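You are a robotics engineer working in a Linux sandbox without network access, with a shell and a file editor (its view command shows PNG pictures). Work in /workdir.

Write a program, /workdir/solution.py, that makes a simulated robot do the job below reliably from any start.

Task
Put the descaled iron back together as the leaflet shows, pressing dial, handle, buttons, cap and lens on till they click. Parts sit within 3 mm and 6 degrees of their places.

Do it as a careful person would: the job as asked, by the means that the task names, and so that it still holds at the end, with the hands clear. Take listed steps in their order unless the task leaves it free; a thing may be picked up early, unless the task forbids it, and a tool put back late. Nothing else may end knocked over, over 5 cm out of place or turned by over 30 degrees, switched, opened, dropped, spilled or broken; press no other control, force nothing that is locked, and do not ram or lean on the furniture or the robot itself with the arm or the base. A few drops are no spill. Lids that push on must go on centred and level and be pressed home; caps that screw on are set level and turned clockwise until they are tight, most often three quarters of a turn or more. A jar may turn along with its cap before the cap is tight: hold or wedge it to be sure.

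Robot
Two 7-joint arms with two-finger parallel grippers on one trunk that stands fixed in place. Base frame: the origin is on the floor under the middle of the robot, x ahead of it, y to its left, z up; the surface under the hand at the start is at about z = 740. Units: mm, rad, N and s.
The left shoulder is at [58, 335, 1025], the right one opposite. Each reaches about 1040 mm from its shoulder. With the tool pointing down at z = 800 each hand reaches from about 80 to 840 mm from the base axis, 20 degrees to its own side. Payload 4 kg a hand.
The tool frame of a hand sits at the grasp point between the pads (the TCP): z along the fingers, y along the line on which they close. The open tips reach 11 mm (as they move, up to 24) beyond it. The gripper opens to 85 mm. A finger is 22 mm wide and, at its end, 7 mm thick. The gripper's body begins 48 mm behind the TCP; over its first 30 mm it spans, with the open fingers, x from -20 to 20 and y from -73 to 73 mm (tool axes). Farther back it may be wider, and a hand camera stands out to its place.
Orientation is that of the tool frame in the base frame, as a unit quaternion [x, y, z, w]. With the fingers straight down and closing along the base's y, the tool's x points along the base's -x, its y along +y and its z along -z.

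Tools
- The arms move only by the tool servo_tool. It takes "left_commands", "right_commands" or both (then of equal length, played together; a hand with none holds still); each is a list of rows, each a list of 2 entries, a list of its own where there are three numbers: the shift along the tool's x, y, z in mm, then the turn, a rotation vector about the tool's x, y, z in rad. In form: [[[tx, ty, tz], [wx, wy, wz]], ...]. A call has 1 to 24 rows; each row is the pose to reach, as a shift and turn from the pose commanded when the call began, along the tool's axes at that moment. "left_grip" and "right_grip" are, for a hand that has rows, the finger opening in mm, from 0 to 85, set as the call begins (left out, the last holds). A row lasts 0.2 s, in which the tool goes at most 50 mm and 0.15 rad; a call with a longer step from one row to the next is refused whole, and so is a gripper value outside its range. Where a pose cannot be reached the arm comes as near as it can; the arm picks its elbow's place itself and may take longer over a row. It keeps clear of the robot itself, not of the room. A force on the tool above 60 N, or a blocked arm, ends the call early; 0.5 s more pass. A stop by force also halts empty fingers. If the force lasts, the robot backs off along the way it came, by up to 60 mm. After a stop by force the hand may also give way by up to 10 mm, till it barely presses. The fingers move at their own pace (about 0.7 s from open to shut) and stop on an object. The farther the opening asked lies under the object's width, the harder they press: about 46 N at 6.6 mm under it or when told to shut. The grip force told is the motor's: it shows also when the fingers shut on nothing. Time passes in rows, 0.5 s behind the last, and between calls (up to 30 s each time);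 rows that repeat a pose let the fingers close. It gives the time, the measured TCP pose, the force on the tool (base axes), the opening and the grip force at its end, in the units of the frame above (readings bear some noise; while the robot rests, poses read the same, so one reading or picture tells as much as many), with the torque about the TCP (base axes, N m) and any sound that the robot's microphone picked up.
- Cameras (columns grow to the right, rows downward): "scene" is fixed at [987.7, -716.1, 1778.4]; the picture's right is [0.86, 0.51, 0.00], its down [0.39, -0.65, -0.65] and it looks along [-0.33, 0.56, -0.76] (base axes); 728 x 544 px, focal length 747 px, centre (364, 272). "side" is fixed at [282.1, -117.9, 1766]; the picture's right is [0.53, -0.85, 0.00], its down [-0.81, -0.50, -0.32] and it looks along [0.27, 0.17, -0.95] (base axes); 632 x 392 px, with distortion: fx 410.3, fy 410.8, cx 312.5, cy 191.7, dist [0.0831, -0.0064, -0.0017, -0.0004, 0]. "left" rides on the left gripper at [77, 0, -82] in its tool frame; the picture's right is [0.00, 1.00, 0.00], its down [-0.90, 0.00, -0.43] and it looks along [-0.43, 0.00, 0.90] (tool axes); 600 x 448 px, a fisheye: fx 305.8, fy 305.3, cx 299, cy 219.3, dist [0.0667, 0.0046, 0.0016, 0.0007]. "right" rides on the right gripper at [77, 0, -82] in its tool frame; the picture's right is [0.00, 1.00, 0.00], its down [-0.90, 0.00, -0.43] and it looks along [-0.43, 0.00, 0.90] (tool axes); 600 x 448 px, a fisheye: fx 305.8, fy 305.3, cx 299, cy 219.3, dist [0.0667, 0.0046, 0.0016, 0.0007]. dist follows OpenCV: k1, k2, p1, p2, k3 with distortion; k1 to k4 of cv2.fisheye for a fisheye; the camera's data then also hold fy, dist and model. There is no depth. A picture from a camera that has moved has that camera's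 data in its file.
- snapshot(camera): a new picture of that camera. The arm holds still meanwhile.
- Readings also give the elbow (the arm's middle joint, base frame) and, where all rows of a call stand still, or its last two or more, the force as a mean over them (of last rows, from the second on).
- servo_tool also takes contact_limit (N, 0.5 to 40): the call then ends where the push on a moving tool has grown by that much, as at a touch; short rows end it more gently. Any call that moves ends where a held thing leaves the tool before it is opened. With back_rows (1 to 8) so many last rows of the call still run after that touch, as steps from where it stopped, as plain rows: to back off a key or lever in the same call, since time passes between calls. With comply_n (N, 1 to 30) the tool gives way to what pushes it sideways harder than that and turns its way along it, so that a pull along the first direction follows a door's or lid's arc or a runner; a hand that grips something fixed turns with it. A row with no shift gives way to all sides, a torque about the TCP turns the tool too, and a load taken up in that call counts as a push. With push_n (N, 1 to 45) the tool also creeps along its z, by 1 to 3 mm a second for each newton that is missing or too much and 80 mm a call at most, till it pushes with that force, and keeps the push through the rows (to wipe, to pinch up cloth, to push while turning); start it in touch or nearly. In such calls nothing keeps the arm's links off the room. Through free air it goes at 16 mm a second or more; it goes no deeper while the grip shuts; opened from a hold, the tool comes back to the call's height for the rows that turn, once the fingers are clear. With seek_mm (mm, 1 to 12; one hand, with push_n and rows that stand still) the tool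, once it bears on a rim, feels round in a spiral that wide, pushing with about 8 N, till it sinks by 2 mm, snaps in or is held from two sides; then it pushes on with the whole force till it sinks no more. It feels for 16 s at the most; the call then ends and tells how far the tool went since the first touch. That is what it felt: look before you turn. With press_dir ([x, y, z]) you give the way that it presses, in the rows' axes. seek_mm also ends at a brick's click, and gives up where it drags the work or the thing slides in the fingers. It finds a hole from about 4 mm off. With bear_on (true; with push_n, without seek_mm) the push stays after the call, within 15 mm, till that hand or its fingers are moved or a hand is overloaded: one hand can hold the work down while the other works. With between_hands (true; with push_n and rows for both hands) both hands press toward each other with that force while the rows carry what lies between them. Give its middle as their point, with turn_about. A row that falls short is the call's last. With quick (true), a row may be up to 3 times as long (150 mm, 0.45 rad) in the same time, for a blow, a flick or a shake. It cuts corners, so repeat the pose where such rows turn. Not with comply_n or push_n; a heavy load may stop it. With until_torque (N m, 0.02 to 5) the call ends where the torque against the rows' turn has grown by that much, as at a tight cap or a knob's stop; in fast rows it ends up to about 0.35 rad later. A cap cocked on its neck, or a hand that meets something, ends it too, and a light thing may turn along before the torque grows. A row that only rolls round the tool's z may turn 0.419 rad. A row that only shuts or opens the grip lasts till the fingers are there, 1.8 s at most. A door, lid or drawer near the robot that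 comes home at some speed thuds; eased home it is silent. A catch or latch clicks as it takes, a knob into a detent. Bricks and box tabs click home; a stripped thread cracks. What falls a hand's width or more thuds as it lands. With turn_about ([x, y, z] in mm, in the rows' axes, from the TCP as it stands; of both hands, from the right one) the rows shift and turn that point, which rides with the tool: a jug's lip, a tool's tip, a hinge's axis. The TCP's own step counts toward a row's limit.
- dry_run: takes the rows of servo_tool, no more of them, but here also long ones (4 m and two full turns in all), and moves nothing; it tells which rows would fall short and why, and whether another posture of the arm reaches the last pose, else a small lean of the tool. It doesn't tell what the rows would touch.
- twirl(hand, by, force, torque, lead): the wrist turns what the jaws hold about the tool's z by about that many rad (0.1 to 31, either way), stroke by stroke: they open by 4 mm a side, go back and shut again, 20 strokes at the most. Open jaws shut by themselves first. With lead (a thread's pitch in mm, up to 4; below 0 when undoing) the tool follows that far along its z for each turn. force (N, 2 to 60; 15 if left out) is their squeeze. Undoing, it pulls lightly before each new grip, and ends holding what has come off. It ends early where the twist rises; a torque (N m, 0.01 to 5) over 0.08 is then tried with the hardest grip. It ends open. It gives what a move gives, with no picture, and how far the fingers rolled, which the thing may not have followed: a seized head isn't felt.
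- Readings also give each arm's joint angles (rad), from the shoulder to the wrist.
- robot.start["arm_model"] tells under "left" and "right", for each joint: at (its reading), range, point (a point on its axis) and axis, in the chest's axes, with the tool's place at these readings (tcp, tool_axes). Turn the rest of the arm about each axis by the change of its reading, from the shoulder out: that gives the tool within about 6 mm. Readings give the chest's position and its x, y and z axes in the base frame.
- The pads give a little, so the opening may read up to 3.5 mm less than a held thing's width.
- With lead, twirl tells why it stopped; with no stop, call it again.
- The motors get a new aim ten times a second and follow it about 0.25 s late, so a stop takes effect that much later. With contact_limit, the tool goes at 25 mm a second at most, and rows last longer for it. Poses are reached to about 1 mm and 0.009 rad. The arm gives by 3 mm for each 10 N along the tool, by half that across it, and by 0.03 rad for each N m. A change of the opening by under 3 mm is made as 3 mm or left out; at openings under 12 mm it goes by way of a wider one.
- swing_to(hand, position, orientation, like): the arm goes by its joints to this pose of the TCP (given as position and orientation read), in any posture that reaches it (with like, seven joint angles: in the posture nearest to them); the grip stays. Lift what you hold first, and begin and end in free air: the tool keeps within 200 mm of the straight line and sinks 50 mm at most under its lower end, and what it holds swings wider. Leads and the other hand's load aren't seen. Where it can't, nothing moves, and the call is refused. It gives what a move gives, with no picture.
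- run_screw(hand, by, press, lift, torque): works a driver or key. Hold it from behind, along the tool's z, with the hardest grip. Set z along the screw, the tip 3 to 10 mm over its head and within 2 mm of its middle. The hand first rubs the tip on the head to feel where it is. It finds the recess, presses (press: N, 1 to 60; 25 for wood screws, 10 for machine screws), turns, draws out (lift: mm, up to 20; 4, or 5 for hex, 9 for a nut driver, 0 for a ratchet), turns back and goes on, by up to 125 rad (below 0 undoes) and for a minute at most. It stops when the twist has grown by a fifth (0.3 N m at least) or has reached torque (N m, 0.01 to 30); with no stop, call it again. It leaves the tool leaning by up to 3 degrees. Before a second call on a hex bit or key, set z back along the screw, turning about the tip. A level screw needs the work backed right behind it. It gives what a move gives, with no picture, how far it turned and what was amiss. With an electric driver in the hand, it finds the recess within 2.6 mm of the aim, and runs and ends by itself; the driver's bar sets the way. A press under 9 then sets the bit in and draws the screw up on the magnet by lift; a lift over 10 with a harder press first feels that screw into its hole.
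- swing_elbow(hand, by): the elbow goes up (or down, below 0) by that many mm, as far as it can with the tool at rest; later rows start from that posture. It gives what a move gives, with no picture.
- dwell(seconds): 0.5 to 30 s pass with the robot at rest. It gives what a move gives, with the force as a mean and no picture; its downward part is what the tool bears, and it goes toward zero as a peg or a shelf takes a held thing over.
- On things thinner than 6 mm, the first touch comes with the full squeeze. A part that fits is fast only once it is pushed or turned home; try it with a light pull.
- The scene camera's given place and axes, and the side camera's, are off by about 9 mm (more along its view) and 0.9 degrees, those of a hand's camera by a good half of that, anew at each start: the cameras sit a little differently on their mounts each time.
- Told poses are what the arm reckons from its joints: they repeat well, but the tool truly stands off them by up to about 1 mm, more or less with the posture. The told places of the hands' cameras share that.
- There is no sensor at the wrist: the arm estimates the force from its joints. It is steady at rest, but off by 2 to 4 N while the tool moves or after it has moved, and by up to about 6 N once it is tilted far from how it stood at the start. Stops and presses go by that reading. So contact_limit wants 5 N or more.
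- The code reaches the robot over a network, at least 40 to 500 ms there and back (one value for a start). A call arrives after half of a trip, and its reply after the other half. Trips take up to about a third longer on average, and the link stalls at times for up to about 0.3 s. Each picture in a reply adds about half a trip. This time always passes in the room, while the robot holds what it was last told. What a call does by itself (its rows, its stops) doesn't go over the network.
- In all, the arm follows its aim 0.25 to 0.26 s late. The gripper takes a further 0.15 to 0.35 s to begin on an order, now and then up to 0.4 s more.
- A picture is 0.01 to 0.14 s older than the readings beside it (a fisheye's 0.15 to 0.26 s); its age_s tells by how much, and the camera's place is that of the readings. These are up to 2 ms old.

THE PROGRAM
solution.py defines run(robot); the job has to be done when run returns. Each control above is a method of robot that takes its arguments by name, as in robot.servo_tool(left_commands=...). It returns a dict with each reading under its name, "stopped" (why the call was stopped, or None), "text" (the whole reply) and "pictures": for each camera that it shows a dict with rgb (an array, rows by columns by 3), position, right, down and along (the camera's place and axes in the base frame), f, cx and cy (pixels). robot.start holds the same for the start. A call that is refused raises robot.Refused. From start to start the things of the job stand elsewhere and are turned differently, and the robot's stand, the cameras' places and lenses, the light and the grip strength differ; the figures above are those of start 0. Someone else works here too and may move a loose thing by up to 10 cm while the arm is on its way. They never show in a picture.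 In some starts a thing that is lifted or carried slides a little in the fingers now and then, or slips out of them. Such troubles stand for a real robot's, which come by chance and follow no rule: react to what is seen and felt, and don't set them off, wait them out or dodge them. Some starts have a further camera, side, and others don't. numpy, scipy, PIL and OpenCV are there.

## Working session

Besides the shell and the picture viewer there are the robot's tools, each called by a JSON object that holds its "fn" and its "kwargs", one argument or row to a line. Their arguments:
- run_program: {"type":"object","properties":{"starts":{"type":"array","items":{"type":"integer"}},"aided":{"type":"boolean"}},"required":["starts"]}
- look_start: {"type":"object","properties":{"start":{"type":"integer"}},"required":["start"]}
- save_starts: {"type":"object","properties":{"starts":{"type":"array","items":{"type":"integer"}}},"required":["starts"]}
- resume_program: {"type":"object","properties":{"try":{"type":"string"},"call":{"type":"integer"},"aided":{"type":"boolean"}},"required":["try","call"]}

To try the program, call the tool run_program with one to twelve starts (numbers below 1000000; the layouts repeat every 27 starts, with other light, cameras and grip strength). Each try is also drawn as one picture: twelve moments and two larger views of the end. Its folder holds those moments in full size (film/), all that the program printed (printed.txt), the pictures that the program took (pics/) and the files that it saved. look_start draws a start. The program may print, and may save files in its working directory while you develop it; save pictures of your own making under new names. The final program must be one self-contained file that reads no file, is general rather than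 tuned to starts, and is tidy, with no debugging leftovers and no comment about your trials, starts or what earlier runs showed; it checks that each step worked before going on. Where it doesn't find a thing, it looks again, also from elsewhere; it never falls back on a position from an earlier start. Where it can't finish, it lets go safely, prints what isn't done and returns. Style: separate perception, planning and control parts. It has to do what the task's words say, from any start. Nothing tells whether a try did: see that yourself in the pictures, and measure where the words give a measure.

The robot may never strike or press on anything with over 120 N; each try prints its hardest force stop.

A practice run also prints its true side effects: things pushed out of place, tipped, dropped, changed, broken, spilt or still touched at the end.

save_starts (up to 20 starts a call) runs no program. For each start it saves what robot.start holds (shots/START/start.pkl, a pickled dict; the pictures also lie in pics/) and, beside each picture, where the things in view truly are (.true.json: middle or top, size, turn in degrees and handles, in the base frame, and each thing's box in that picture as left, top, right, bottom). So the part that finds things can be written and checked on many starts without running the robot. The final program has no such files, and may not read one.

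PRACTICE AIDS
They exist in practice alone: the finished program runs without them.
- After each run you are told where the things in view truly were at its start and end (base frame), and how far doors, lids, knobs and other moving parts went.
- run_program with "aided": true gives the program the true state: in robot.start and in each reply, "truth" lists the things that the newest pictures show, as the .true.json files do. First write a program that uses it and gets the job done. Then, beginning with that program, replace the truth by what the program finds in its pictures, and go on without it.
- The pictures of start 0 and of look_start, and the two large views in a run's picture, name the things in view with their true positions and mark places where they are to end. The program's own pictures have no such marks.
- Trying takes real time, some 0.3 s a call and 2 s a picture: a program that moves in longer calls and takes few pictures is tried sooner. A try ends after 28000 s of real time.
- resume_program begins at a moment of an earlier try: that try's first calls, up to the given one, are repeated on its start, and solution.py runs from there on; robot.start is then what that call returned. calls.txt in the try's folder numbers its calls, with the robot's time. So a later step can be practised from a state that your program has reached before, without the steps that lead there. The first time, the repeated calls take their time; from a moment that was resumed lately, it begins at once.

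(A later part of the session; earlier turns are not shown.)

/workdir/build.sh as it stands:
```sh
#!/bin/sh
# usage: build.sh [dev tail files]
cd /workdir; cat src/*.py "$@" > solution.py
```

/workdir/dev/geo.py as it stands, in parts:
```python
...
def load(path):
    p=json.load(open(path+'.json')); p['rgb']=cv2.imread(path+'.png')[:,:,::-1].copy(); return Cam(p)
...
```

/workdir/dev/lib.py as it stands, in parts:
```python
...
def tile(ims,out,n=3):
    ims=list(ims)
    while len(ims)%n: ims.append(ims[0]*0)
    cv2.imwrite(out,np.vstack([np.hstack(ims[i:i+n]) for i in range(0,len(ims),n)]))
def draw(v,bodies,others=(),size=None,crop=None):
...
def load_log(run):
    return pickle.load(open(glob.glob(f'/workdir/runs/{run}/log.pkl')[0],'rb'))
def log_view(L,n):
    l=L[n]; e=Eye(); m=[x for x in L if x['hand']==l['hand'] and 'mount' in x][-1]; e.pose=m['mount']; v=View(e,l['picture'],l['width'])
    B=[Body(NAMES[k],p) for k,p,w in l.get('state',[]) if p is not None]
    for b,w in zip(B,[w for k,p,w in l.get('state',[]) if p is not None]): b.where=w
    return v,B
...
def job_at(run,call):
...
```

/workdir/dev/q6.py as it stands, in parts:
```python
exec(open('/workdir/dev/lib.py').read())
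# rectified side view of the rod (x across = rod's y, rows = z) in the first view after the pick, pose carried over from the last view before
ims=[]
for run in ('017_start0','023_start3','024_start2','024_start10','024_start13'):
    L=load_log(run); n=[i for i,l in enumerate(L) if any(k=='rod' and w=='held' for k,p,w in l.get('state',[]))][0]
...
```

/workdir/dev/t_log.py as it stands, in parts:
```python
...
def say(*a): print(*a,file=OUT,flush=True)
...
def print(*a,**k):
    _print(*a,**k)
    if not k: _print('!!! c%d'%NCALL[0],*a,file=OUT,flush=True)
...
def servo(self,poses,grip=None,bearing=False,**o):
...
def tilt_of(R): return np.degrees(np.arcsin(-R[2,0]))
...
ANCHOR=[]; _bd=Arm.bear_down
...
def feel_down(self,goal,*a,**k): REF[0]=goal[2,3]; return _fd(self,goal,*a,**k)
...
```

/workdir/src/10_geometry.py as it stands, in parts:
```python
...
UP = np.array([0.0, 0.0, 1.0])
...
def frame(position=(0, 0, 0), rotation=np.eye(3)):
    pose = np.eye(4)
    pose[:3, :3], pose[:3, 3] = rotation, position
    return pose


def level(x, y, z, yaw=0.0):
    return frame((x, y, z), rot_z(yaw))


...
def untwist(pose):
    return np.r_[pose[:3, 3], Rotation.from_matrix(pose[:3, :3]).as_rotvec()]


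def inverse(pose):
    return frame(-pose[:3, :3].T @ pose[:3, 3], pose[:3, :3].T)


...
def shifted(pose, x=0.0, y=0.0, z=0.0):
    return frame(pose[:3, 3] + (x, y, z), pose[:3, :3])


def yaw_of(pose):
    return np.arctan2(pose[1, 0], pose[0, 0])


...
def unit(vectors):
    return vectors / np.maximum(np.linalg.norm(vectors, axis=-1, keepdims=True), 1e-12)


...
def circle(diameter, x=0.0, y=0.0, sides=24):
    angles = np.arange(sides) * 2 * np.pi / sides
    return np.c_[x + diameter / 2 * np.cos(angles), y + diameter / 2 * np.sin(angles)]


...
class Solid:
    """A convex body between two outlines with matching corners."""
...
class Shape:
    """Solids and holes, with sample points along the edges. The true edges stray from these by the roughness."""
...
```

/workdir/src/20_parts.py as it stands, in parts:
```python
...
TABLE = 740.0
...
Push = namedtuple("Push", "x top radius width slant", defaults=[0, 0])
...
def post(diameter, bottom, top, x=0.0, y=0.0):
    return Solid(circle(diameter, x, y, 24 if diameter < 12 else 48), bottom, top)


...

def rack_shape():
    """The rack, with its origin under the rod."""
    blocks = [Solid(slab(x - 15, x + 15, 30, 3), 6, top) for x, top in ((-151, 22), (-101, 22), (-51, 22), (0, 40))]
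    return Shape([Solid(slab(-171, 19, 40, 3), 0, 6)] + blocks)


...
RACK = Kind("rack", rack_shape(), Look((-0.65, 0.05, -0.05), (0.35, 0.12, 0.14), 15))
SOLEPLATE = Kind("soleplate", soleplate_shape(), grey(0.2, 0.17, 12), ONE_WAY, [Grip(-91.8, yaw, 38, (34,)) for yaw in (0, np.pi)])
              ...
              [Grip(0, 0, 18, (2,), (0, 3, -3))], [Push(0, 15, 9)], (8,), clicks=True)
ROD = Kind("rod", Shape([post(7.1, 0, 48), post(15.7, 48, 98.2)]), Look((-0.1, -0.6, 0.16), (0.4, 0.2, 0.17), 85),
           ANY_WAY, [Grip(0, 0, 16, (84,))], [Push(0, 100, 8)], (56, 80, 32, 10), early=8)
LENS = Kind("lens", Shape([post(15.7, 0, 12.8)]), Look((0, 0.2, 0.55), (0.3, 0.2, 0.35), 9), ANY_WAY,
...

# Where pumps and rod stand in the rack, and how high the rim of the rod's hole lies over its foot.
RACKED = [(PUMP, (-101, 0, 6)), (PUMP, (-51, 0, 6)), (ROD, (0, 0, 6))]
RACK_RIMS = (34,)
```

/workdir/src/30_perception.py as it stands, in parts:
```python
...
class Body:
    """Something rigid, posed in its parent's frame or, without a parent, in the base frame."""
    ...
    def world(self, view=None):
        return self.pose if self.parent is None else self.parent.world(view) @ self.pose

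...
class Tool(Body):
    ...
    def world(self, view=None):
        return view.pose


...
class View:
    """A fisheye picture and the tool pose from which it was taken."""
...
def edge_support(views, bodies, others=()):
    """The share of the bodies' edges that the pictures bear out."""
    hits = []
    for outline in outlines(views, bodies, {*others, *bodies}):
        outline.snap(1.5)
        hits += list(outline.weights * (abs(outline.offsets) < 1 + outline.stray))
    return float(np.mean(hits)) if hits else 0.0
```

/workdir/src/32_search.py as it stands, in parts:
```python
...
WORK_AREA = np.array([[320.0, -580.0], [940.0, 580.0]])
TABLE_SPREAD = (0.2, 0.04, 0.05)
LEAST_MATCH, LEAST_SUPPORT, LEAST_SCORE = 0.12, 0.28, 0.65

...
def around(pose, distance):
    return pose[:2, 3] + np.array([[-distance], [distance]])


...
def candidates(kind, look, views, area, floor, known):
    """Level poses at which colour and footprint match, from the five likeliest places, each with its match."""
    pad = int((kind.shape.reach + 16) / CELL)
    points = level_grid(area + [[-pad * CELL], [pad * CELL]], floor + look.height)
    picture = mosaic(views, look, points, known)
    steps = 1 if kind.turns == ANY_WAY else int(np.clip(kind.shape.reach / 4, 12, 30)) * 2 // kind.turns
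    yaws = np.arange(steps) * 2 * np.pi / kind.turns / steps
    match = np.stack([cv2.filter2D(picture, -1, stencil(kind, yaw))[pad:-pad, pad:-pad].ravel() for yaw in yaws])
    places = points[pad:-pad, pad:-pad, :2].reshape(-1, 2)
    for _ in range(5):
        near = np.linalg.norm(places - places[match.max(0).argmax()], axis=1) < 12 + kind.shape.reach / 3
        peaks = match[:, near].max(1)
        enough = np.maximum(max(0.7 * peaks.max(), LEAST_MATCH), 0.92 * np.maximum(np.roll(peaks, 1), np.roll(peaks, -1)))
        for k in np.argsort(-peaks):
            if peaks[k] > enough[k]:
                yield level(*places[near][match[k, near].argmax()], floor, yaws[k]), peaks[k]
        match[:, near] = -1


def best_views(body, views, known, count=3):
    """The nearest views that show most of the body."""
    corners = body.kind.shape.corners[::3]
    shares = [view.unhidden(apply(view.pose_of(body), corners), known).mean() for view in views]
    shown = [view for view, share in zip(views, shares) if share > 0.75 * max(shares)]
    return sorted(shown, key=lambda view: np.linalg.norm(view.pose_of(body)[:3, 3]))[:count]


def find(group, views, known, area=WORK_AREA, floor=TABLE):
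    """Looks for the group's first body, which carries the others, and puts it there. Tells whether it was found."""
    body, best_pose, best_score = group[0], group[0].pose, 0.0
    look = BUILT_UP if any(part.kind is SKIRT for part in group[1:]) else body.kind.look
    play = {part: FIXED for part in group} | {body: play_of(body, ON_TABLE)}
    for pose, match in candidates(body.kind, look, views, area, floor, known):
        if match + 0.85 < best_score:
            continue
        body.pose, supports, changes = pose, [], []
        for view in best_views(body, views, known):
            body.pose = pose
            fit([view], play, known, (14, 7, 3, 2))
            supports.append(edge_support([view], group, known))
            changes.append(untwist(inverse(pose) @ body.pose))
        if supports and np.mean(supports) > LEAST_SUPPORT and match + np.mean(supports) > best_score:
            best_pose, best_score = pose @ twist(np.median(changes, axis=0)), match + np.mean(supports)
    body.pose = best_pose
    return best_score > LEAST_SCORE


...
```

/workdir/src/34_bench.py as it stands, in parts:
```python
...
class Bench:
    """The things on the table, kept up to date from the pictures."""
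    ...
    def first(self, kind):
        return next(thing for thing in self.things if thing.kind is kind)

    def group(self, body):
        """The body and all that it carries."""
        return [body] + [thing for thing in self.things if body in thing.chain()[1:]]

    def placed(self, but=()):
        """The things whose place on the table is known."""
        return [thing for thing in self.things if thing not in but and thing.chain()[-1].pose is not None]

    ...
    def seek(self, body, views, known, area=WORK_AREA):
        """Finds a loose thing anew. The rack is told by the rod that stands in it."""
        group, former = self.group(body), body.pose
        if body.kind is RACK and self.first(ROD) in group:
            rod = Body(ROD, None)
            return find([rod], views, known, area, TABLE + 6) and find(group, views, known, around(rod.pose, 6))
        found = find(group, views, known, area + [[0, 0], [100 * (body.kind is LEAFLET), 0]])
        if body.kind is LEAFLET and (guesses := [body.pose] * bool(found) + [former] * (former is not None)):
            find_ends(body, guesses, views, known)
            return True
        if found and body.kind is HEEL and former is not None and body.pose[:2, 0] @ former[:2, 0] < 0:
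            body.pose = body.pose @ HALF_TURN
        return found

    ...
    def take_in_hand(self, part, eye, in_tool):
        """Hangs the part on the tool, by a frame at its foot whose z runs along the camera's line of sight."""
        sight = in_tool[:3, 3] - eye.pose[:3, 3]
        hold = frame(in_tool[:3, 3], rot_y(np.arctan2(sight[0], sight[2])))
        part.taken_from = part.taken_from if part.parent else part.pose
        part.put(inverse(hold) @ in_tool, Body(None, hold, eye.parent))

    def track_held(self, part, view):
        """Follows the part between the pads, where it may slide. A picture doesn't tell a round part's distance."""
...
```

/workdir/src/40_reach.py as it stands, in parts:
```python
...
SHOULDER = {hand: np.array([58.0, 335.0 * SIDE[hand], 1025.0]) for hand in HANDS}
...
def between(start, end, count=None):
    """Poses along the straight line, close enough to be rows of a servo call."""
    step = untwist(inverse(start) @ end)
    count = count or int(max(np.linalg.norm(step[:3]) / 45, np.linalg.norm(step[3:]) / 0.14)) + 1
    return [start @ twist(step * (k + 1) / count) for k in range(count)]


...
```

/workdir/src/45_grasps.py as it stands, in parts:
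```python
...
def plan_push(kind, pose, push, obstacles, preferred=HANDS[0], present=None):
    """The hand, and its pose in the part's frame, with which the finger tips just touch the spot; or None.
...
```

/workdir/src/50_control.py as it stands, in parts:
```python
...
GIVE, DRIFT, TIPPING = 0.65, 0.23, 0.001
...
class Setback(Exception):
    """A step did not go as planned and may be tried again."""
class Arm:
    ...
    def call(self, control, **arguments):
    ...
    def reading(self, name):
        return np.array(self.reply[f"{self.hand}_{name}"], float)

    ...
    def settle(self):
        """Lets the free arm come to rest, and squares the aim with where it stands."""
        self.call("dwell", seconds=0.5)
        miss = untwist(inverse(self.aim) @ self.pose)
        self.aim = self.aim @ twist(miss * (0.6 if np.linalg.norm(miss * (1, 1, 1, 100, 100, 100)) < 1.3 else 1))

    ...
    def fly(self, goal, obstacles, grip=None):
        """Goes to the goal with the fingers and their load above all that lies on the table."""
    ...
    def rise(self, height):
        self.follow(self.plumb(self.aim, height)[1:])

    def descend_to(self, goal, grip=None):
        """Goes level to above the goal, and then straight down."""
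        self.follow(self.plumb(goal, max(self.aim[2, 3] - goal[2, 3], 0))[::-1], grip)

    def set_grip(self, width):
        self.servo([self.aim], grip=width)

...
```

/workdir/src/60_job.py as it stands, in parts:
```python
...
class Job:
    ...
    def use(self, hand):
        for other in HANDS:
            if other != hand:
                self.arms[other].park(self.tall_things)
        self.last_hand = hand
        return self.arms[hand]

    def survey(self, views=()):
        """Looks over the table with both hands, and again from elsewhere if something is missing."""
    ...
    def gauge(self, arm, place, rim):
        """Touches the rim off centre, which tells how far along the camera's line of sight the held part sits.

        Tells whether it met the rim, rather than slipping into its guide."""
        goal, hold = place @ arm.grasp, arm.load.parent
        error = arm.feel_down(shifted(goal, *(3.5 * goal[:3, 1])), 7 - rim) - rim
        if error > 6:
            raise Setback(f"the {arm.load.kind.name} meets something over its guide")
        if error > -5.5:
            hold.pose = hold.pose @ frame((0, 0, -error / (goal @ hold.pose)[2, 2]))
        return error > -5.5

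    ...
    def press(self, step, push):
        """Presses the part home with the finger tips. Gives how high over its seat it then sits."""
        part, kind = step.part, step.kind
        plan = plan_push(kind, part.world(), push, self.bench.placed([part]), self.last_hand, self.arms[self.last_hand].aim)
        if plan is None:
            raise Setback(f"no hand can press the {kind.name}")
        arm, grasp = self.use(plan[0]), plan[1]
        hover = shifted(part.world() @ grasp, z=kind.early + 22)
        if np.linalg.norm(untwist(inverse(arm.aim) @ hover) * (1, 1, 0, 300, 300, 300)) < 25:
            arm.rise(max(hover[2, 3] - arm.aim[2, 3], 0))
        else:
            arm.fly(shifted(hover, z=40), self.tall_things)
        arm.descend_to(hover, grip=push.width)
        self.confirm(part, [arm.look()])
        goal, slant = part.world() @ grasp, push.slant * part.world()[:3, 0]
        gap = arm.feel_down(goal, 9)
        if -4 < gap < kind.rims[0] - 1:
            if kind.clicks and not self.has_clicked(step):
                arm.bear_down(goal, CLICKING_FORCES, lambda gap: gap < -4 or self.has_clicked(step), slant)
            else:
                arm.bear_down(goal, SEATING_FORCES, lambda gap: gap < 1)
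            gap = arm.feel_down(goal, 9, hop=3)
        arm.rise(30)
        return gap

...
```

View /workdir/v/a.png

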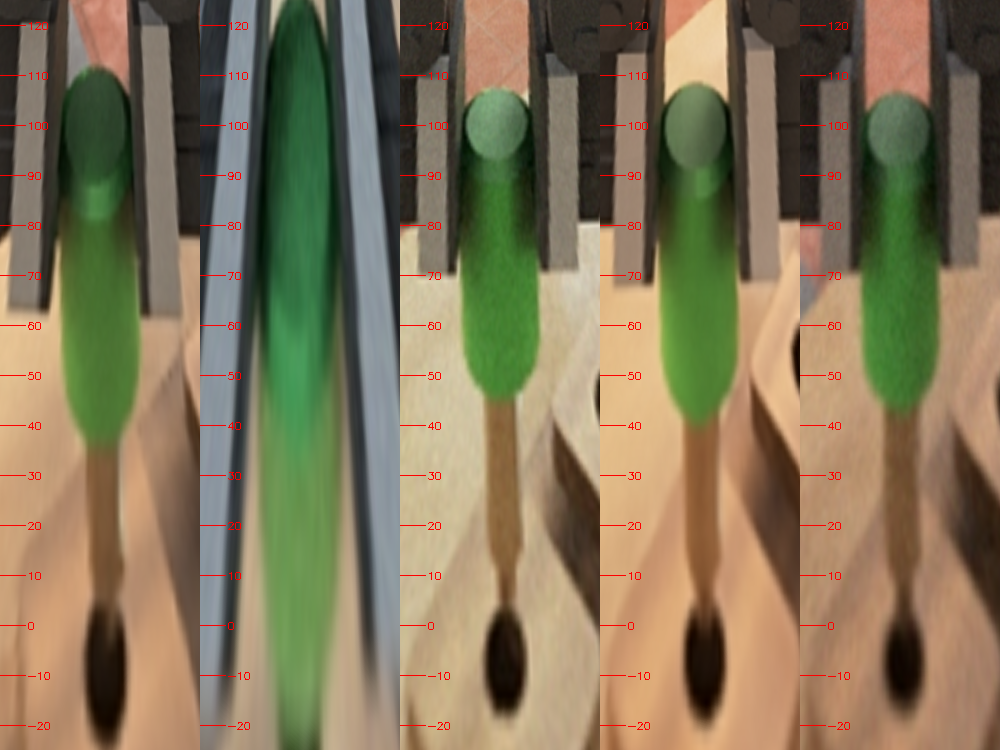

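```bash
cd /workdir; python3 - <<'E'
def sub(f,a,b):
    p='src/'+f; s=open(p).read(); assert s.count(a)==1,(f,a,s.count(a)); open(p,'w').write(s.replace(a,b))
sub('20_parts.py','Shape([post(7.1, 0, 48), post(15.7, 48, 98.2)])','Shape([post(4, 0, 16), post(7.2, 16, 60), post(15.7, 60, 100)])')
sub('20_parts.py','(56, 80, 32, 10)','(56, 80, 40, 20, 10)')
sub('20_parts.py','RACK_RIMS = (34,)','RACK_RIMS = (34, 18)')
sub('20_parts.py',"and how high the rim of the rod's hole lies over its foot.","and the heights at which the rod meets the rim of its hole.")
sub('60_job.py','''        if error > 6:
            raise Setback(f"the {arm.load.kind.name} meets something over its guide")
        if error > -5.5:
''','''        if abs(error) < 5.5:
''')
E
cat > dev/q7.py <<'E'
exec(open('/workdir/dev/lib.py').read())
ims=[]
for run in ('017_start0','023_start3','024_start2','024_start10','024_start13'):
    L=load_log(run); ns=[i for i,l in enumerate(L) if any(k=='rod' and w=='held' for k,p,w in l.get('state',[]))][:3]
    v,B=log_view(L,ns[0]); v0,B0=log_view(L,ns[0]-1); r0=[b for b in B0 if b.kind is ROD][0]
    pose=level(*shifted(r0.pose,z=45)[:3,3],yaw_of(v.pose)); b=Bench([v.eye]); b.things=[x for x in B if x.kind is not ROD]; rod=Body(ROD,None)
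    b.take_in_hand(rod,v.eye,inverse(v.pose)@pose); eye=v.eye
    for n in ns:
        v,B=log_view(L,n); v.eye=eye; b.things=[x for x in B if x.kind is not ROD]; p=rod.parent.pose; b.track_held(rod,v)
        print(run,n,(untwist(inverse(p)@rod.parent.pose)*[1,1,1,1e3,1e3,1e3]).round(1),round(edge_support([v],[rod]),2))
    ims.append(draw(v,[rod],size=300,crop=rod))
tile(ims,'/workdir/v/a.png',5)
E
python3 dev/q7.py; cat > dev/q8.py <<'E'
exec(open('/workdir/dev/lib.py').read())
run='024_start13'; L=load_log(run); j=job_at(run,520); b=j.bench
V=[View(j.arms[L[n]['hand']].eye,L[n]['picture'],L[n]['width']) for n in range(114,124)]
rack=b.first(RACK); g=b.group(rack); known=b.placed(g); print([x.kind.name for x in g],rack.pose[:2,3])
rod=Body(ROD,None); print([(p[:2,3].round(),round(m,2)) for p,m in candidates(ROD,ROD.look,V,WORK_AREA,TABLE+6,known)])
print(find([rod],V,known,WORK_AREA,TABLE+6),rod.pose[:2,3],[round(edge_support([v],[rod],known),2) for v in best_views(rod,V,known)])
print([(p[:2,3].round(),round(np.degrees(yaw_of(p))),round(m,2)) for p,m in candidates(RACK,RACK.look,V,around(rod.pose,6),TABLE,known)])
print(find(g,V,known,around(rod.pose,6)),rack.pose[:2,3],np.degrees(yaw_of(rack.pose)),[round(edge_support([v],g,known),2) for v in best_views(rack,V,known)])
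E
python3 dev/q8.py
```

```text
017_start0 96 [ -0.6  -0.2   0.    1.1 -12.   -1.2] 0.61
017_start0 97 [ 0.1  0.1  0.   1.4 -0.2 -1.5] 0.62
017_start0 98 [ 0.2 -0.1  0.   1.9  2.9 -2. ] 0.66
023_start3 32 [ 0.3  0.1  0.   2.1 -4.2 -1. ] 0.88
023_start3 33 [0.3 0.  0.  0.1 1.1 0. ] 0.9
023_start3 34 [ 0.1 -0.  -0.  -0.4  1.5  0.2] 0.87
024_start2 110 [ -1.1  -0.3   0.    0.9 -18.7  -1.5] 0.51
024_start2 111 [ -0.7  -0.2  -0.    2.8 -12.5  -4.4] 0.81
024_start2 112 [ 0.1  0.2  0.   2.1  1.1 -3.3] 0.79
024_start10 113 [ -0.7  -0.1   0.    1.9 -16.9  -2.6] 0.66
024_start10 114 [ -0.8   0.    0.    1.8 -12.7  -2.5] 0.8
024_start10 115 [ 0.8  0.1  0.   1.6 10.7 -2.1] 0.84
024_start13 80 [ -0.9  -0.3   0.    1.3 -30.   -2.2] 0.7
024_start13 81 [ -0.7   0.3   0.    0.9 -12.9  -1.5] 0.6
024_start13 82 [ 1.1 -0.2  0.   1.  15.4 -1.6] 0.79
['rack', 'rod'] [395.48 -51.42]
[(array([382., -52.]), np.float32(0.31)), (array([374., -28.]), np.float32(0.17))]
True [396.27 -50.39] [0.46, 0.66, 0.45]
[(array([400., -48.]), -96, np.float32(0.24))]
False [396.43 -51.  ] -97.58206367540375 [0.33, 0.24]
```

View /workdir/v/a.png

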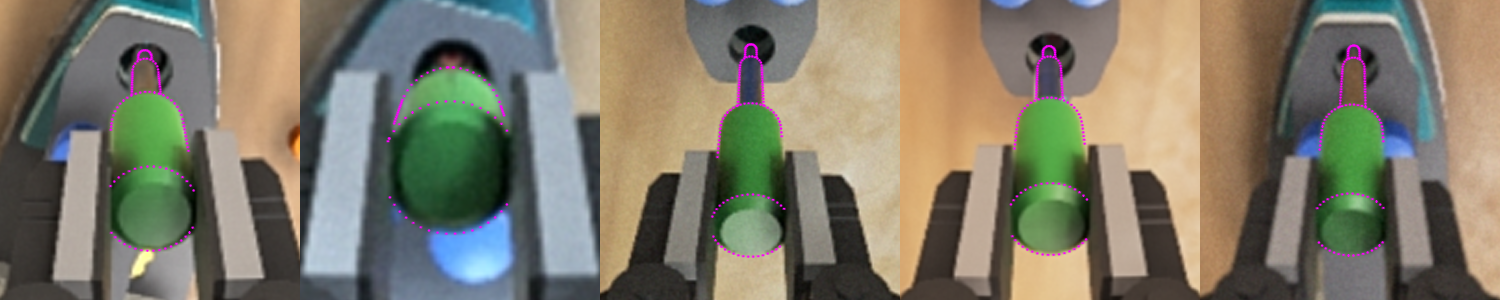

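```bash
cd /workdir; python3 - <<'E'
def sub(f,a,b):
    p='src/'+f; s=open(p).read(); assert s.count(a)==1,(f,a,s.count(a)); open(p,'w').write(s.replace(a,b))
sub('20_parts.py','Shape([post(4, 0, 16), post(7.2, 16, 60), post(15.7, 60, 100)])','rod_shape()')
sub('20_parts.py','def rack_shape():','''def rod_shape():
    return Shape([post(4, 0, 16), post(7.2, 16, 60), post(15.7, 60, 98.2), Solid(circle(15.7, sides=48), 98.2, 100, circle(12.2, sides=48))])


def rack_shape():''')
sub('32_search.py','''    for pose, match in candidates(body.kind, look, views, area, floor, known):
''','''    last_seen = [] if body.pose is None else [(body.pose, FAIR_MATCH)]
    for pose, match in last_seen + list(candidates(body.kind, look, views, area, floor, known)):
''')
sub('32_search.py','LEAST_MATCH, LEAST_SUPPORT, LEAST_SCORE = 0.12, 0.28, 0.65','LEAST_MATCH, FAIR_MATCH, LEAST_SUPPORT, LEAST_SCORE = 0.12, 0.3, 0.28, 0.65')
E
python3 dev/q7.py; cat >> dev/q8.py <<'E'
tile([draw(v,g,known,size=400,crop=rack) for v in best_views(rack,V,known)],'/workdir/v/a.png',3)
E
python3 dev/q8.py
```

```text
017_start0 96 [ 0.   0.4  0.   3.4  2.8 -3.7] 0.51
017_start0 97 [ 1.1 -0.3 -0.   2.9 12.6 -3.1] 0.7
017_start0 98 [ 0.2 -0.3  0.   2.1  3.3 -2.2] 0.69
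023_start3 32 [ 0.7  0.2  0.   2.6  3.4 -1.1] 0.79
023_start3 33 [-0.   0.   0.   0.3 -2.7 -0.1] 0.84
023_start3 34 [ 0.2 -0.   0.   0.1  2.  -0. ] 0.8
024_start2 110 [ 0.1  0.2  0.   3.2 10.2 -5. ] 0.55
024_start2 111 [-0.6 -0.6  0.   3.1 -8.3 -4.8] 0.75
024_start2 112 [-0.7 -0.1  0.   1.2 -9.1 -1.9] 0.8
024_start10 113 [ 0.6  0.1 -0.   4.5  8.9 -6. ] 0.69
024_start10 114 [-0.5 -0.1  0.   1.7 -8.1 -2.2] 0.76
024_start10 115 [-0.2 -0.1  0.   0.7 -2.4 -0.9] 0.8
024_start13 80 [ 0.5 -0.1  0.   2.8  2.5 -4.5] 0.68
024_start13 81 [-0.1  0.   0.  -0.1 -4.3  0.1] 0.65
024_start13 82 [-0.6 -0.1  0.   0.8 -6.6 -1.2] 0.73
['rack', 'rod'] [395.48 -51.42]
[(array([382., -52.]), np.float32(0.31)), (array([374., -28.]), np.float32(0.17))]
True [393.66 -49.95] [0.61, 0.67, 0.53]
[(array([398., -48.]), -96, np.float32(0.23))]
True [396.28 -52.31] -88.63676388292913 [0.58, 0.41]
```

View /workdir/v/a.png

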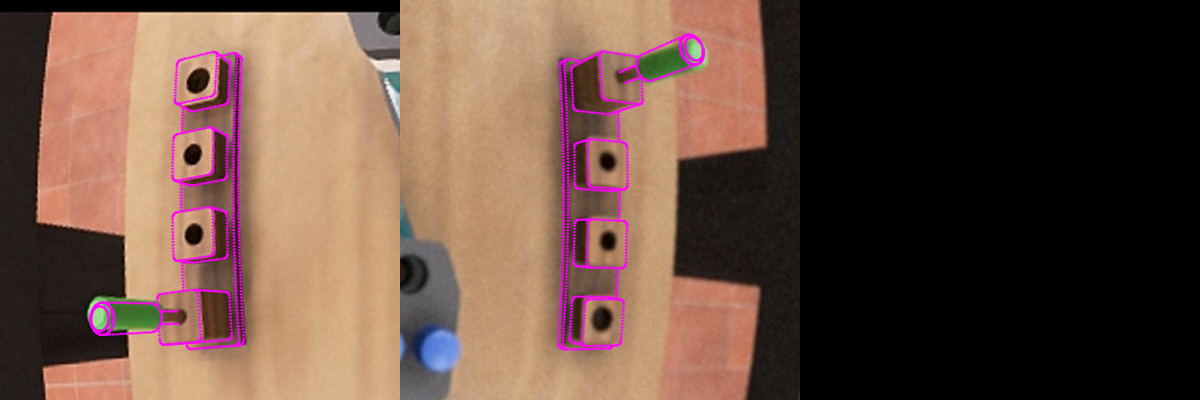

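```bash
cd /workdir; cat > dev/x/e2.py <<'E'
def assemble(j):
    j.survey([a.first_view for a in j.arms.values()])
    part=j.bench.first(SOLEPLATE); push=Push(-72,16,11)
    for hand in ('left','right'):
        plan=plan_push(part.kind,part.world(),push,j.bench.placed([part]),hand); arm,grasp=j.use(plan[0]),plan[1]
        goal=part.world()@grasp; arm.fly(shifted(goal,z=60),j.tall_things); arm.descend_to(shifted(goal,z=20),grip=0)
        for slant,pre,rows in ((0,0,10),(-.2,0,10),(-.2,28,10),(0.2,0,16)):
            arm.settle(); arm.feel_down(goal,9); anchor=arm.aim; ANCHOR[:]=[arm.pose]; say('--',hand,slant,pre,tilt_of(anchor))
            out=unit((anchor[:3,3]-SHOULDER[arm.hand])*(1,1,0)); way=slant*part.world()[:3,0]-UP-DRIFT*out
            try:
                if pre:
                    d=26; aim=frame(anchor[:3,3]+d*way,Rotation.from_rotvec(TIPPING*d*np.cross(UP,out)).as_matrix()@anchor[:3,:3]); arm.servo(between(anchor,aim,4)+[aim]*2,bearing=True)
                for f in ((20,32,45) if not pre else (38,45)):
                    aim=arm.aim; arm.servo([aim]*rows,bearing=True,push_n=f,press_dir=(aim[:3,:3].T@unit(way)).tolist()); arm.aim=aim
                arm.call('dwell',seconds=1.0); say('   after',arm.reading('contact_force'))
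                arm.aim=shifted(arm.aim,*((42-26*bool(pre))*way))
                arm.servo(between(arm.aim,anchor,3),bearing=True); arm.aim=anchor; arm.servo([shifted(anchor,z=12)]*3,bearing=True); arm.aim=shifted(anchor,z=12)
            except Setback as e: say('   SB',e); arm.rise(12)
            ANCHOR.clear()
        arm.rise(40)
Job.assemble=assemble
E
./build.sh dev/t_log.py dev/x/e2.py; sed -i 's/0.92 \* np.maximum(np.roll/0.8 * np.maximum(np.roll/' src/32_search.py; sed -i 's/^rod=Body(ROD,None);/rack.pose=None; rod=Body(ROD,None);/' dev/q8.py; python3 dev/q8.py
```

```text
['rack', 'rod'] [395.48 -51.42]
[(array([382., -52.]), np.float32(0.31)), (array([374., -28.]), np.float32(0.17))]
True [393.66 -49.95] [0.61, 0.67, 0.53]
[(array([398., -48.]), -96, np.float32(0.23)), (array([388., -46.]), -102, np.float32(0.19)), (array([388., -48.]), -108, np.float32(0.16))]
False [393.97 -50.53] -98.88262449708586 [0.35, 0.29]
```

{"fn": "run_program", "kwargs": {
  "starts": [6],
  "aided": true
}}

```text
start 6: the program ran to its end; ended at 102 s after 39 calls; force stops 0; side effects: ir sole is still touched; picture: runs/025_start6/film.png
truly, at the start (base frame, mm): steel iron soleplate middle [727.0, 55.0, 762.0], turned -81.0 degrees; cream thermostat middle [510.0, -159.0, 759.0], turned -132.0 degrees; red steam seal middle [829.0, 68.0, 756.0], turned 177.0 degrees; dark heat skirt middle [692.0, 283.0, 748.0], turned -1.0 degrees; teal water tank middle [642.0, -198.0, 767.0], turned 131.0 degrees; white heel rest middle [904.0, 328.0, 772.0], turned -26.0 degrees; white piston pump middle [594.0, 68.0, 777.0], turned -83.0 degrees; white piston pump middle [600.0, 19.0, 777.0], turned -83.0 degrees; green anti-scale rod middle [607.0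, -32.0, 796.0], turned -83.0 degrees; yellow heat dial middle [596.0, -315.0, 747.0], turned 112.0 degrees; iron handle middle [519.0, 318.0, 755.0], turned 81.0 degrees; blue pump button middle [672.0, -342.0, 747.0], turned 52.0 degrees; blue pump button middle [622.0, -422.0, 747.0], turned 163.0 degrees; white filler cap middle [770.0, -332.0, 748.0], turned 116.0 degrees; orange pilot lens middle [497.0, -299.0, 747.0], turned 61.0 degrees; wooden parts rack middle [597.0, 43.0, 760.0], turned -83.0 degrees
truly, at the end (base frame, mm): steel iron soleplate middle [722.0, 33.0, 762.0], turned -80.0 degrees; cream thermostat middle [510.0, -159.0, 759.0], turned -132.0 degrees; red steam seal middle [829.0, 68.0, 756.0], turned 177.0 degrees; dark heat skirt middle [692.0, 283.0, 748.0], turned -1.0 degrees; teal water tank middle [642.0, -198.0, 767.0], turned 131.0 degrees; white heel rest middle [904.0, 328.0, 772.0], turned -26.0 degrees; white piston pump middle [594.0, 68.0, 777.0], turned -83.0 degrees; white piston pump middle [600.0, 19.0, 777.0], turned -83.0 degrees; green anti-scale rod middle [607.0, -32.0, 796.0], turned -83.0 degrees; yellow heat dial middle [596.0, -315.0, 747.0], turned 112.0 degrees; iron handle middle [519.0, 318.0, 755.0], turned 81.0 degrees; blue pump button middle [672.0, -342.0, 747.0], turned 52.0 degrees; blue pump button middle [622.0, -422.0, 747.0], turned 163.0 degrees; white filler cap middle [770.0, -332.0, 748.0], turned 116.0 degrees; orange pilot lens middle [497.0, -299.0, 747.0], turned 61.0 degrees; wooden parts rack middle [597.0, 43.0, 760.0], turned -83.0 degrees
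<run_path>.Setback: the left arm stopped in row 4 (left hand): the held thing left the tool; the commanded pose is now the measured one
```

```bash
cd /workdir; cut -c1-220 runs/025_start6/log.txt | tail -n +2
```

```text
STOCK [0, 11] 40s dial 595,-314/0 skir 693,283/-1 sole 727,54/-81 hand 519,317/80 leaf 926,-47/13 tank 643,-198/130 heel 904,327/153 rack 607,-31/-82 seal 829,68/0 butt 672,-342/0 butt 621,-422/0 ther 509,-158/48 lens 49
    c37 l w0.0 miss [2.5 0.9 8.2] z808.4 F [1 4 9] SHORT 
    c39 l 7.0 w0.0 miss [ 1.4  0.5 37.5] z28.5 F [0 2 1]  stopped in row 4 (left hand): the held thing left the tool; the commanded pose is now the measured one
Traceback (most recent call last):
  File "solution.py", line 1737, in run
    try: _run(Spy(robot))
         ~~~~^^^^^^^^^^^^
  File "solution.py", line 1612, in run
    job.assemble()
    ~~~~~~~~~~~~^^
  File "solution.py", line 1748, in assemble
    arm.settle(); arm.feel_down(goal,9); anchor=arm.aim; ANCHOR[:]=[arm.pose]; say('--',hand,slant,pre,tilt_of(anchor))
                  ~~~~~~~~~~~~~^^^^^^^^
  File "solution.py", line 1686, in feel_down
    def feel_down(self,goal,*a,**k): REF[0]=goal[2,3]; return _fd(self,goal,*a,**k)
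                                                              ~~~^^^^^^^^^^^^^^^^^^
  File "solution.py", line 1240, in feel_down
    if self.servo(rows, bearing=True, contact_limit=force):
       ~~~~~~~~~~^^^^^^^^^^^^^^^^^^^^^^^^^^^^^^^^^^^^^^^^^
  File "solution.py", line 1652, in servo
    ok=_servo(self,poses,grip,bearing,**o); return ok
  File "solution.py", line 1178, in servo
    raise Setback(f"the {self.hand} arm {stopped}")
<run_path>.Setback: the left arm stopped in row 4 (left hand): the held thing left the tool; the commanded pose is now the measured one

!!! c39 <run_path>.Setback: the left arm stopped in row 4 (left hand): the held thing left the tool; the commanded pose is now the measured one
END c39 t102 cpu41 rss472
```

```bash
cd /workdir; python3 - <<'E'
def sub(f,a,b):
    p='src/'+f; s=open(p).read(); assert s.count(a)==1,(f,a,s.count(a)); open(p,'w').write(s.replace(a,b))
sub('32_search.py','0.8 * np.maximum(np.roll','0.92 * np.maximum(np.roll')
sub('32_search.py','''def find(group, views, known, area=WORK_AREA, floor=TABLE):
    """Looks for the group's first body, which carries the others, and puts it there. Tells whether it was found."""''',
'''def find(group, views, known, area=WORK_AREA, floor=TABLE, guesses=()):
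    """Looks for the group's first body, which carries the others, and puts it there. Tells whether it was found.

    It tries where the body was last seen, the guesses, and where its colour shows."""''')
sub('32_search.py','''    last_seen = [] if body.pose is None else [(body.pose, FAIR_MATCH)]
    for pose, match in last_seen + list(''','''    guesses = [(pose, FAIR_MATCH) for pose in (body.pose, *guesses) if pose is not None]
    for pose, match in guesses + list(''')
sub('34_bench.py','''            rod = Body(ROD, None)
            return find([rod], views, known, area, TABLE + 6) and find(group, views, known, around(rod.pose, 6))
''','''            rod = Body(ROD, None if former is None else shifted(former, z=6))
            if not find([rod], views, known, area, TABLE + 6):
                return False
            all_round = [level(*rod.pose[:2, 3], TABLE, yaw) for yaw in np.arange(0, 2 * np.pi, 0.07)]
            return any(find(group, views, known, around(rod.pose, 6), TABLE, guesses) for guesses in ((), all_round))
''')
sub('60_job.py','''        arm.descend_to(hover, grip=push.width)
''','''        arm.set_grip(push.width)
        arm.descend_to(hover)
''')
sub('50_control.py','''    def descend_to(self, goal, grip=None):''','''    def descend_to(self, goal):''')
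sub('50_control.py','''0))[::-1], grip)''','''0))[::-1])''')
E
cat > dev/q8.py <<'E'
exec(open('/workdir/dev/lib.py').read())
run='024_start13'; L=load_log(run); j=job_at(run,520); b=j.bench
V=[View(j.arms[L[n]['hand']].eye,L[n]['picture'],L[n]['width']) for n in range(114,124)]
rack=b.first(RACK); g=b.group(rack); known=b.placed(g); rack.pose=None; t=time.time()
print(b.seek(rack,V,known),rack.pose[:2,3],np.degrees(yaw_of(rack.pose)),time.time()-t)
E
python3 dev/q8.py; sed -i 's/Push(-72,16,11)/Push(76,16,11)/; s/j.tall_things); arm.descend_to(shifted(goal,z=20),grip=0)/j.tall_things,grip=0); arm.set_grip(0); arm.descend_to(shifted(goal,z=20))/' dev/x/e2.py; ./build.sh dev/t_log.py dev/x/e2.py
```

```text
True [397.08 -52.65] -87.85811919480172 25.285892486572266
```

{"fn": "run_program", "kwargs": {
  "starts": [6],
  "aided": true
}}

```text
start 6: the program ran to its end; ended at 222 s after 93 calls; force stops 0; side effects: none; picture: runs/026_start6/film.png
truly, at the start (base frame, mm): steel iron soleplate middle [727.0, 55.0, 762.0], turned -81.0 degrees; cream thermostat middle [510.0, -159.0, 759.0], turned -132.0 degrees; red steam seal middle [829.0, 68.0, 756.0], turned 177.0 degrees; dark heat skirt middle [692.0, 283.0, 748.0], turned -1.0 degrees; teal water tank middle [642.0, -198.0, 767.0], turned 131.0 degrees; white heel rest middle [904.0, 328.0, 772.0], turned -26.0 degrees; white piston pump middle [594.0, 68.0, 777.0], turned -83.0 degrees; white piston pump middle [600.0, 19.0, 777.0], turned -83.0 degrees; green anti-scale rod middle [607.0, -32.0, 796.0], turned -83.0 degrees; yellow heat dial middle [596.0, -315.0, 747.0], turned 112.0 degrees; iron handle middle [519.0, 318.0, 755.0], turned 81.0 degrees; blue pump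 button middle [672.0, -342.0, 747.0], turned 52.0 degrees; blue pump button middle [622.0, -422.0, 747.0], turned 163.0 degrees; white filler cap middle [770.0, -332.0, 748.0], turned 116.0 degrees; orange pilot lens middle [497.0, -299.0, 747.0], turned 61.0 degrees; wooden parts rack middle [597.0, 43.0, 760.0], turned -83.0 degrees
truly, at the end (base frame, mm): steel iron soleplate middle [731.0, 47.0, 762.0], turned -80.0 degrees; cream thermostat middle [510.0, -159.0, 759.0], turned -132.0 degrees; red steam seal middle [829.0, 68.0, 756.0], turned 177.0 degrees; dark heat skirt middle [692.0, 283.0, 748.0], turned -1.0 degrees; teal water tank middle [642.0, -198.0, 767.0], turned 131.0 degrees; white heel rest middle [904.0, 328.0, 772.0], turned -26.0 degrees; white piston pump middle [594.0, 68.0, 777.0], turned -83.0 degrees; white piston pump middle [600.0, 19.0, 777.0], turned -83.0 degrees; green anti-scale rod middle [607.0, -32.0, 796.0], turned -83.0 degrees; yellow heat dial middle [596.0, -315.0, 747.0], turned 112.0 degrees; iron handle middle [519.0, 318.0, 755.0], turned 81.0 degrees; blue pump button middle [672.0, -342.0, 747.0], turned 52.0 degrees; blue pump button middle [622.0, -422.0, 747.0], turned 163.0 degrees; white filler cap middle [770.0, -332.0, 748.0], turned 116.0 degrees; orange pilot lens middle [497.0, -299.0, 747.0], turned 61.0 degrees
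Not done: thermostat, seal, skirt, tank, heel rest, dial, pump, pump, handle, button, button, rod, lens, cap.
```

```bash
cd /workdir; cut -c1-200 runs/026_start6/log.txt | tail -n +2
```

```text
STOCK [0, 11] 41s dial 595,-314/0 skir 693,283/-1 sole 727,54/-81 hand 519,317/80 leaf 926,-47/13 tank 643,-198/130 heel 904,327/153 rack 607,-31/-82 seal 829,68/0 butt 672,-342/0 butt 621,-422/0 ther
    c41 l 7.0 w0.0 miss [ 0.3 -0.2  9.8] z0.8 F [0 1 4]  T
-- left 0 0 -21.0
    c42 l 20 [-0.5571441814186621, -0.025560710775891386, 0.830022295589679] w0.0 miss [ 0.1 -0.1 -0.1] z0.7 F [-4  3 22] d [-0.2  0.1] r [ -9 -17  -1]  
    c43 l 32 [-0.5571441814186621, -0.025560710775891386, 0.830022295589679] w0.0 miss [-0.1 -0.  -0.2] z0.6 F [-6  6 34] d [-0.4  0.2] r [-13 -27  -2]  
    c44 l 45 [-0.5571441814186621, -0.025560710775891386, 0.830022295589679] w0.0 miss [0.7 0.1 0. ] z0.8 F [1 2 4] d [0.4 0.3] r [-19 -36   0]  stops so far: 1 | stopped in row 10 (left hand): the ar
   SB the left arm stopped in row 10 (left hand): the arm was blocked; the commanded pose is now the measured one
    c45 l w0.0 miss [-0.4  0.3 -2. ] z10.8 F [2 1 1] d [0.  0.6] r [-19 -36   0]  stops so far: 1
    c47 l 7.0 w0.0 miss [-0.2 -0.3  9.8] z0.8 F [1 2 4]  stops so far: 1 | T
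-- left -0.2 0 -21.0
    c48 l 20 [-0.6207861797478369, -0.18615980021668696, 0.7615569892118182] w0.0 miss [-0.4 -0.  -0.1] z0.7 F [-2  1 22] d [-0.2  0.3] r [-13 -18  -2]  stops so far: 1
    c49 l 32 [-0.6207861797478369, -0.18615980021668696, 0.7615569892118182] w0.0 miss [-0.3  0.1  0.2] z1.0 F [0 1 2] d [-0.1  0.4] r [-24 -33  -1]  stops so far: 2 | stopped in row 10 (left hand): t
   SB the left arm stopped in row 10 (left hand): the arm was blocked; the commanded pose is now the measured one
    c50 l w0.0 miss [-0.7  0.7 -1.6] z11.4 F [1 2 1] d [-0.8  1.1] r [-24 -33  -1]  stops so far: 2
    c52 l 7.0 w0.0 miss [ 0.7 -0.2  9.7] z0.7 F [-1  2  5]  stops so far: 2 | T
-- left -0.2 28 -21.0
    c53 l w0.0 miss [ 7.1 -8.  25.8] z0.5 F [ 1 -1 25] d [0.3 0.1] r [-4 -3 -3]  stops so far: 2
    c54 l 38 [-0.6010996460584695, -0.18337997040499898, 0.7778502439175835] w0.0 miss [ 7.2 -7.7 26. ] z0.7 F [0 3 2] d [0.4 0.4] r [-15 -16  -4]  stops so far: 3 | stopped in row 10 (left hand): the
   SB the left arm stopped in row 10 (left hand): the arm was blocked; the commanded pose is now the measured one
    c55 l w0.0 miss [ 0.1  0.4 -1.8] z10.9 F [2 0 3] d [0.5 0.8] r [-15 -16  -4]  stops so far: 3
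    c57 l 7.0 w0.0 miss [ 0.1 -0.3  9.8] z0.8 F [1 0 1]  stops so far: 3 | T
-- left 0.2 0 -21.0
    c58 l 20 [-0.46946959105060027, 0.14425363829584525, 0.8710850652589526] w0.0 miss [ 0.  -0.3 -0.2] z0.6 F [-4  6 21] d [-0.1  0. ] r [ -2 -12   0]  stops so far: 3
    c59 l 32 [-0.46946959105060027, 0.14425363829584525, 0.8710850652589526] w0.0 miss [ 2.2 -8.3 -0.2] z0.6 F [-2  2 33] d [ 2.1 -8. ] r [-15 -31  -4]  stops so far: 3
    c60 l 45 [-0.46946959105060027, 0.14425363829584525, 0.8710850652589526] w0.0 miss [ 2.6 -8.5  0. ] z0.8 F [0 1 3] d [ 2.5 -8.2] r [-14 -37  -4]  stops so far: 4 | stopped in row 16 (left hand): t
   SB the left arm stopped in row 16 (left hand): the arm was blocked; the commanded pose is now the measured one
    c61 l w0.0 miss [ 0.1  0.6 -1.8] z11.0 F [0 0 1] d [ 2.6 -7.6] r [-14 -37  -4]  stops so far: 4
    c62 l w0.0 miss [ 0.9 -0.1 -1.2] z51.6 F [1 2 0]  stops so far: 4
    c63 l w0.0 miss [ 0.3  0.6 -0.1] z202.3 F [0 1 1]  stops so far: 4
    c64 l w0.0 miss [ 0.2  0.2 -1.3] z207.2 F [-1  1  0]  stops so far: 4
    c65 r w0.0 miss [ 0.9  0.2 -0. ] z59.5 F [ 2  2 -1]  stops so far: 4
    c66 r w0.0 miss [ 0.5 -0.2 -1.3] z58.2 F [-1  2 -2]  stops so far: 4
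    c67 r w0.0 miss [ 0.9 -0.4 -1.4] z18.1 F [2 1 0]  stops so far: 4
    c69 r 7.0 w0.0 miss [0.1 0.2 9.5] z0.5 F [ 3  0 -2]  stops so far: 4 | T
-- right 0 0 -14.0
    c70 r 20 [-0.4532352018203199, 0.0030838482668153378, 0.8913856301908627] w0.0 miss [-0.3  0.1 -0.1] z0.4 F [-2 -2 21] d [-0.4 -0.1] r [  5 -15   0]  stops so far: 4
    c71 r 32 [-0.4532352018203199, 0.0030838482668153378, 0.8913856301908627] w0.0 miss [-0.7 -0.2  0. ] z0.5 F [-5 -3 35] d [-0.8 -0.4] r [  9 -25   0]  stops so far: 4
    c72 r 45 [-0.4532352018203199, 0.0030838482668153378, 0.8913856301908627] w0.0 miss [ 0.1 -0.1  0.2] z0.7 F [ 1 -1  0] d [ 0.  -0.3] r [ 13 -30   1]  stops so far: 5 | stopped in row 10 (right han
   SB the right arm stopped in row 10 (right hand): the arm was blocked; the commanded pose is now the measured one
    c73 r w0.0 miss [ 0.  -0.5 -1.7] z11.0 F [ 2  2 -4] d [ 0.  -0.8] r [ 13 -30   1]  stops so far: 5
    c75 r 7.0 w0.0 miss [0.2 0.4 9.5] z0.5 F [2 1 0]  stops so far: 5 | T
-- right -0.2 0 -14.0
    c76 r 20 [-0.4014435555488653, -0.18388330408267414, 0.8972346416561969] w0.0 miss [ 0.2  0.7 -0.1] z0.4 F [-2 -2 21] d [0.  0.3] r [  2 -16  -2]  stops so far: 5
    c77 r 32 [-0.4014435555488653, -0.18388330408267414, 0.8972346416561969] w0.0 miss [-0.   0.7 -0.1] z0.4 F [-5 -6 34] d [-0.2  0.3] r [  1 -24  -3]  stops so far: 5
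    c78 r 45 [-0.4014435555488653, -0.18388330408267414, 0.8972346416561969] w0.0 miss [0.8 0.7 0.3] z0.8 F [1 0 1] d [0.6 0.3] r [ -1 -31  -3]  stops so far: 6 | stopped in row 10 (right hand): the a
   SB the right arm stopped in row 10 (right hand): the arm was blocked; the commanded pose is now the measured one
    c79 r w0.0 miss [-0.5  0.6 -2. ] z10.8 F [ 2  0 -2] d [0.1 0.9] r [  1 -31  -3]  stops so far: 6
    c81 r 7.0 w0.0 miss [ 0.2 -0.3  9.8] z0.8 F [ 0  2 -3]  stops so far: 6 | T
-- right -0.2 28 -14.0
    c82 r w0.0 miss [ 6.7 -2.5 25.8] z0.6 F [-3 -6 26] d [0.3 0.4] r [-7  3  3]  stops so far: 6
    c83 r 38 [-0.37796953965626645, -0.18423021226173195, 0.90730273667725] w0.0 miss [ 6.9 -2.7 26. ] z0.8 F [ 0 -1  2] d [0.5 0.2] r [-10  -2   3]  stops so far: 7 | stopped in row 10 (right hand): 
   SB the right arm stopped in row 10 (right hand): the arm was blocked; the commanded pose is now the measured one
    c84 r w0.0 miss [ 0.1  0.6 -1.5] z11.3 F [ 3  1 -2] d [0.6 0.8] r [-8 -4  3]  stops so far: 7
    c86 r 7.0 w0.0 miss [ 0.1 -0.5  9.8] z0.8 F [ 1  1 -1]  stops so far: 7 | T
-- right 0.2 0 -14.0
    c87 r 20 [-0.48735820721808304, 0.18570441458393322, 0.8532267273481386] w0.0 miss [-0.1 -0.7 -0.1] z0.7 F [-4  2 22] d [-0.2 -0.2] r [ 14 -18   1]  stops so far: 7
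    c88 r 32 [-0.48735820721808304, 0.18570441458393322, 0.8532267273481386] w0.0 miss [ 0.1 -0.9  0.1] z0.9 F [-1  0  2] d [ 0.  -0.4] r [ 22 -24   0]  stops so far: 8 | stopped in row 16 (right hand
   SB the right arm stopped in row 16 (right hand): the arm was blocked; the commanded pose is now the measured one
    c89 r w0.0 miss [ 1.1 -0.   0.3] z13.2 F [ 2  1 -3] d [ 1.1 -0.4] r [ 21 -29   0]  stops so far: 8
    c90 r w0.0 miss [-0.3  0.5 -1.1] z51.8 F [ 1  1 -4]  stops so far: 8
    c93 r w0.0 miss [ 1.   1.3 -0.9] z208.1 F [ 2  0 -1]  stops so far: 8
!!! c93 Not done: thermostat, seal, skirt, tank, heel rest, dial, pump, pump, handle, button, button, rod, lens, cap.
END c93 t222 cpu42 rss473
```

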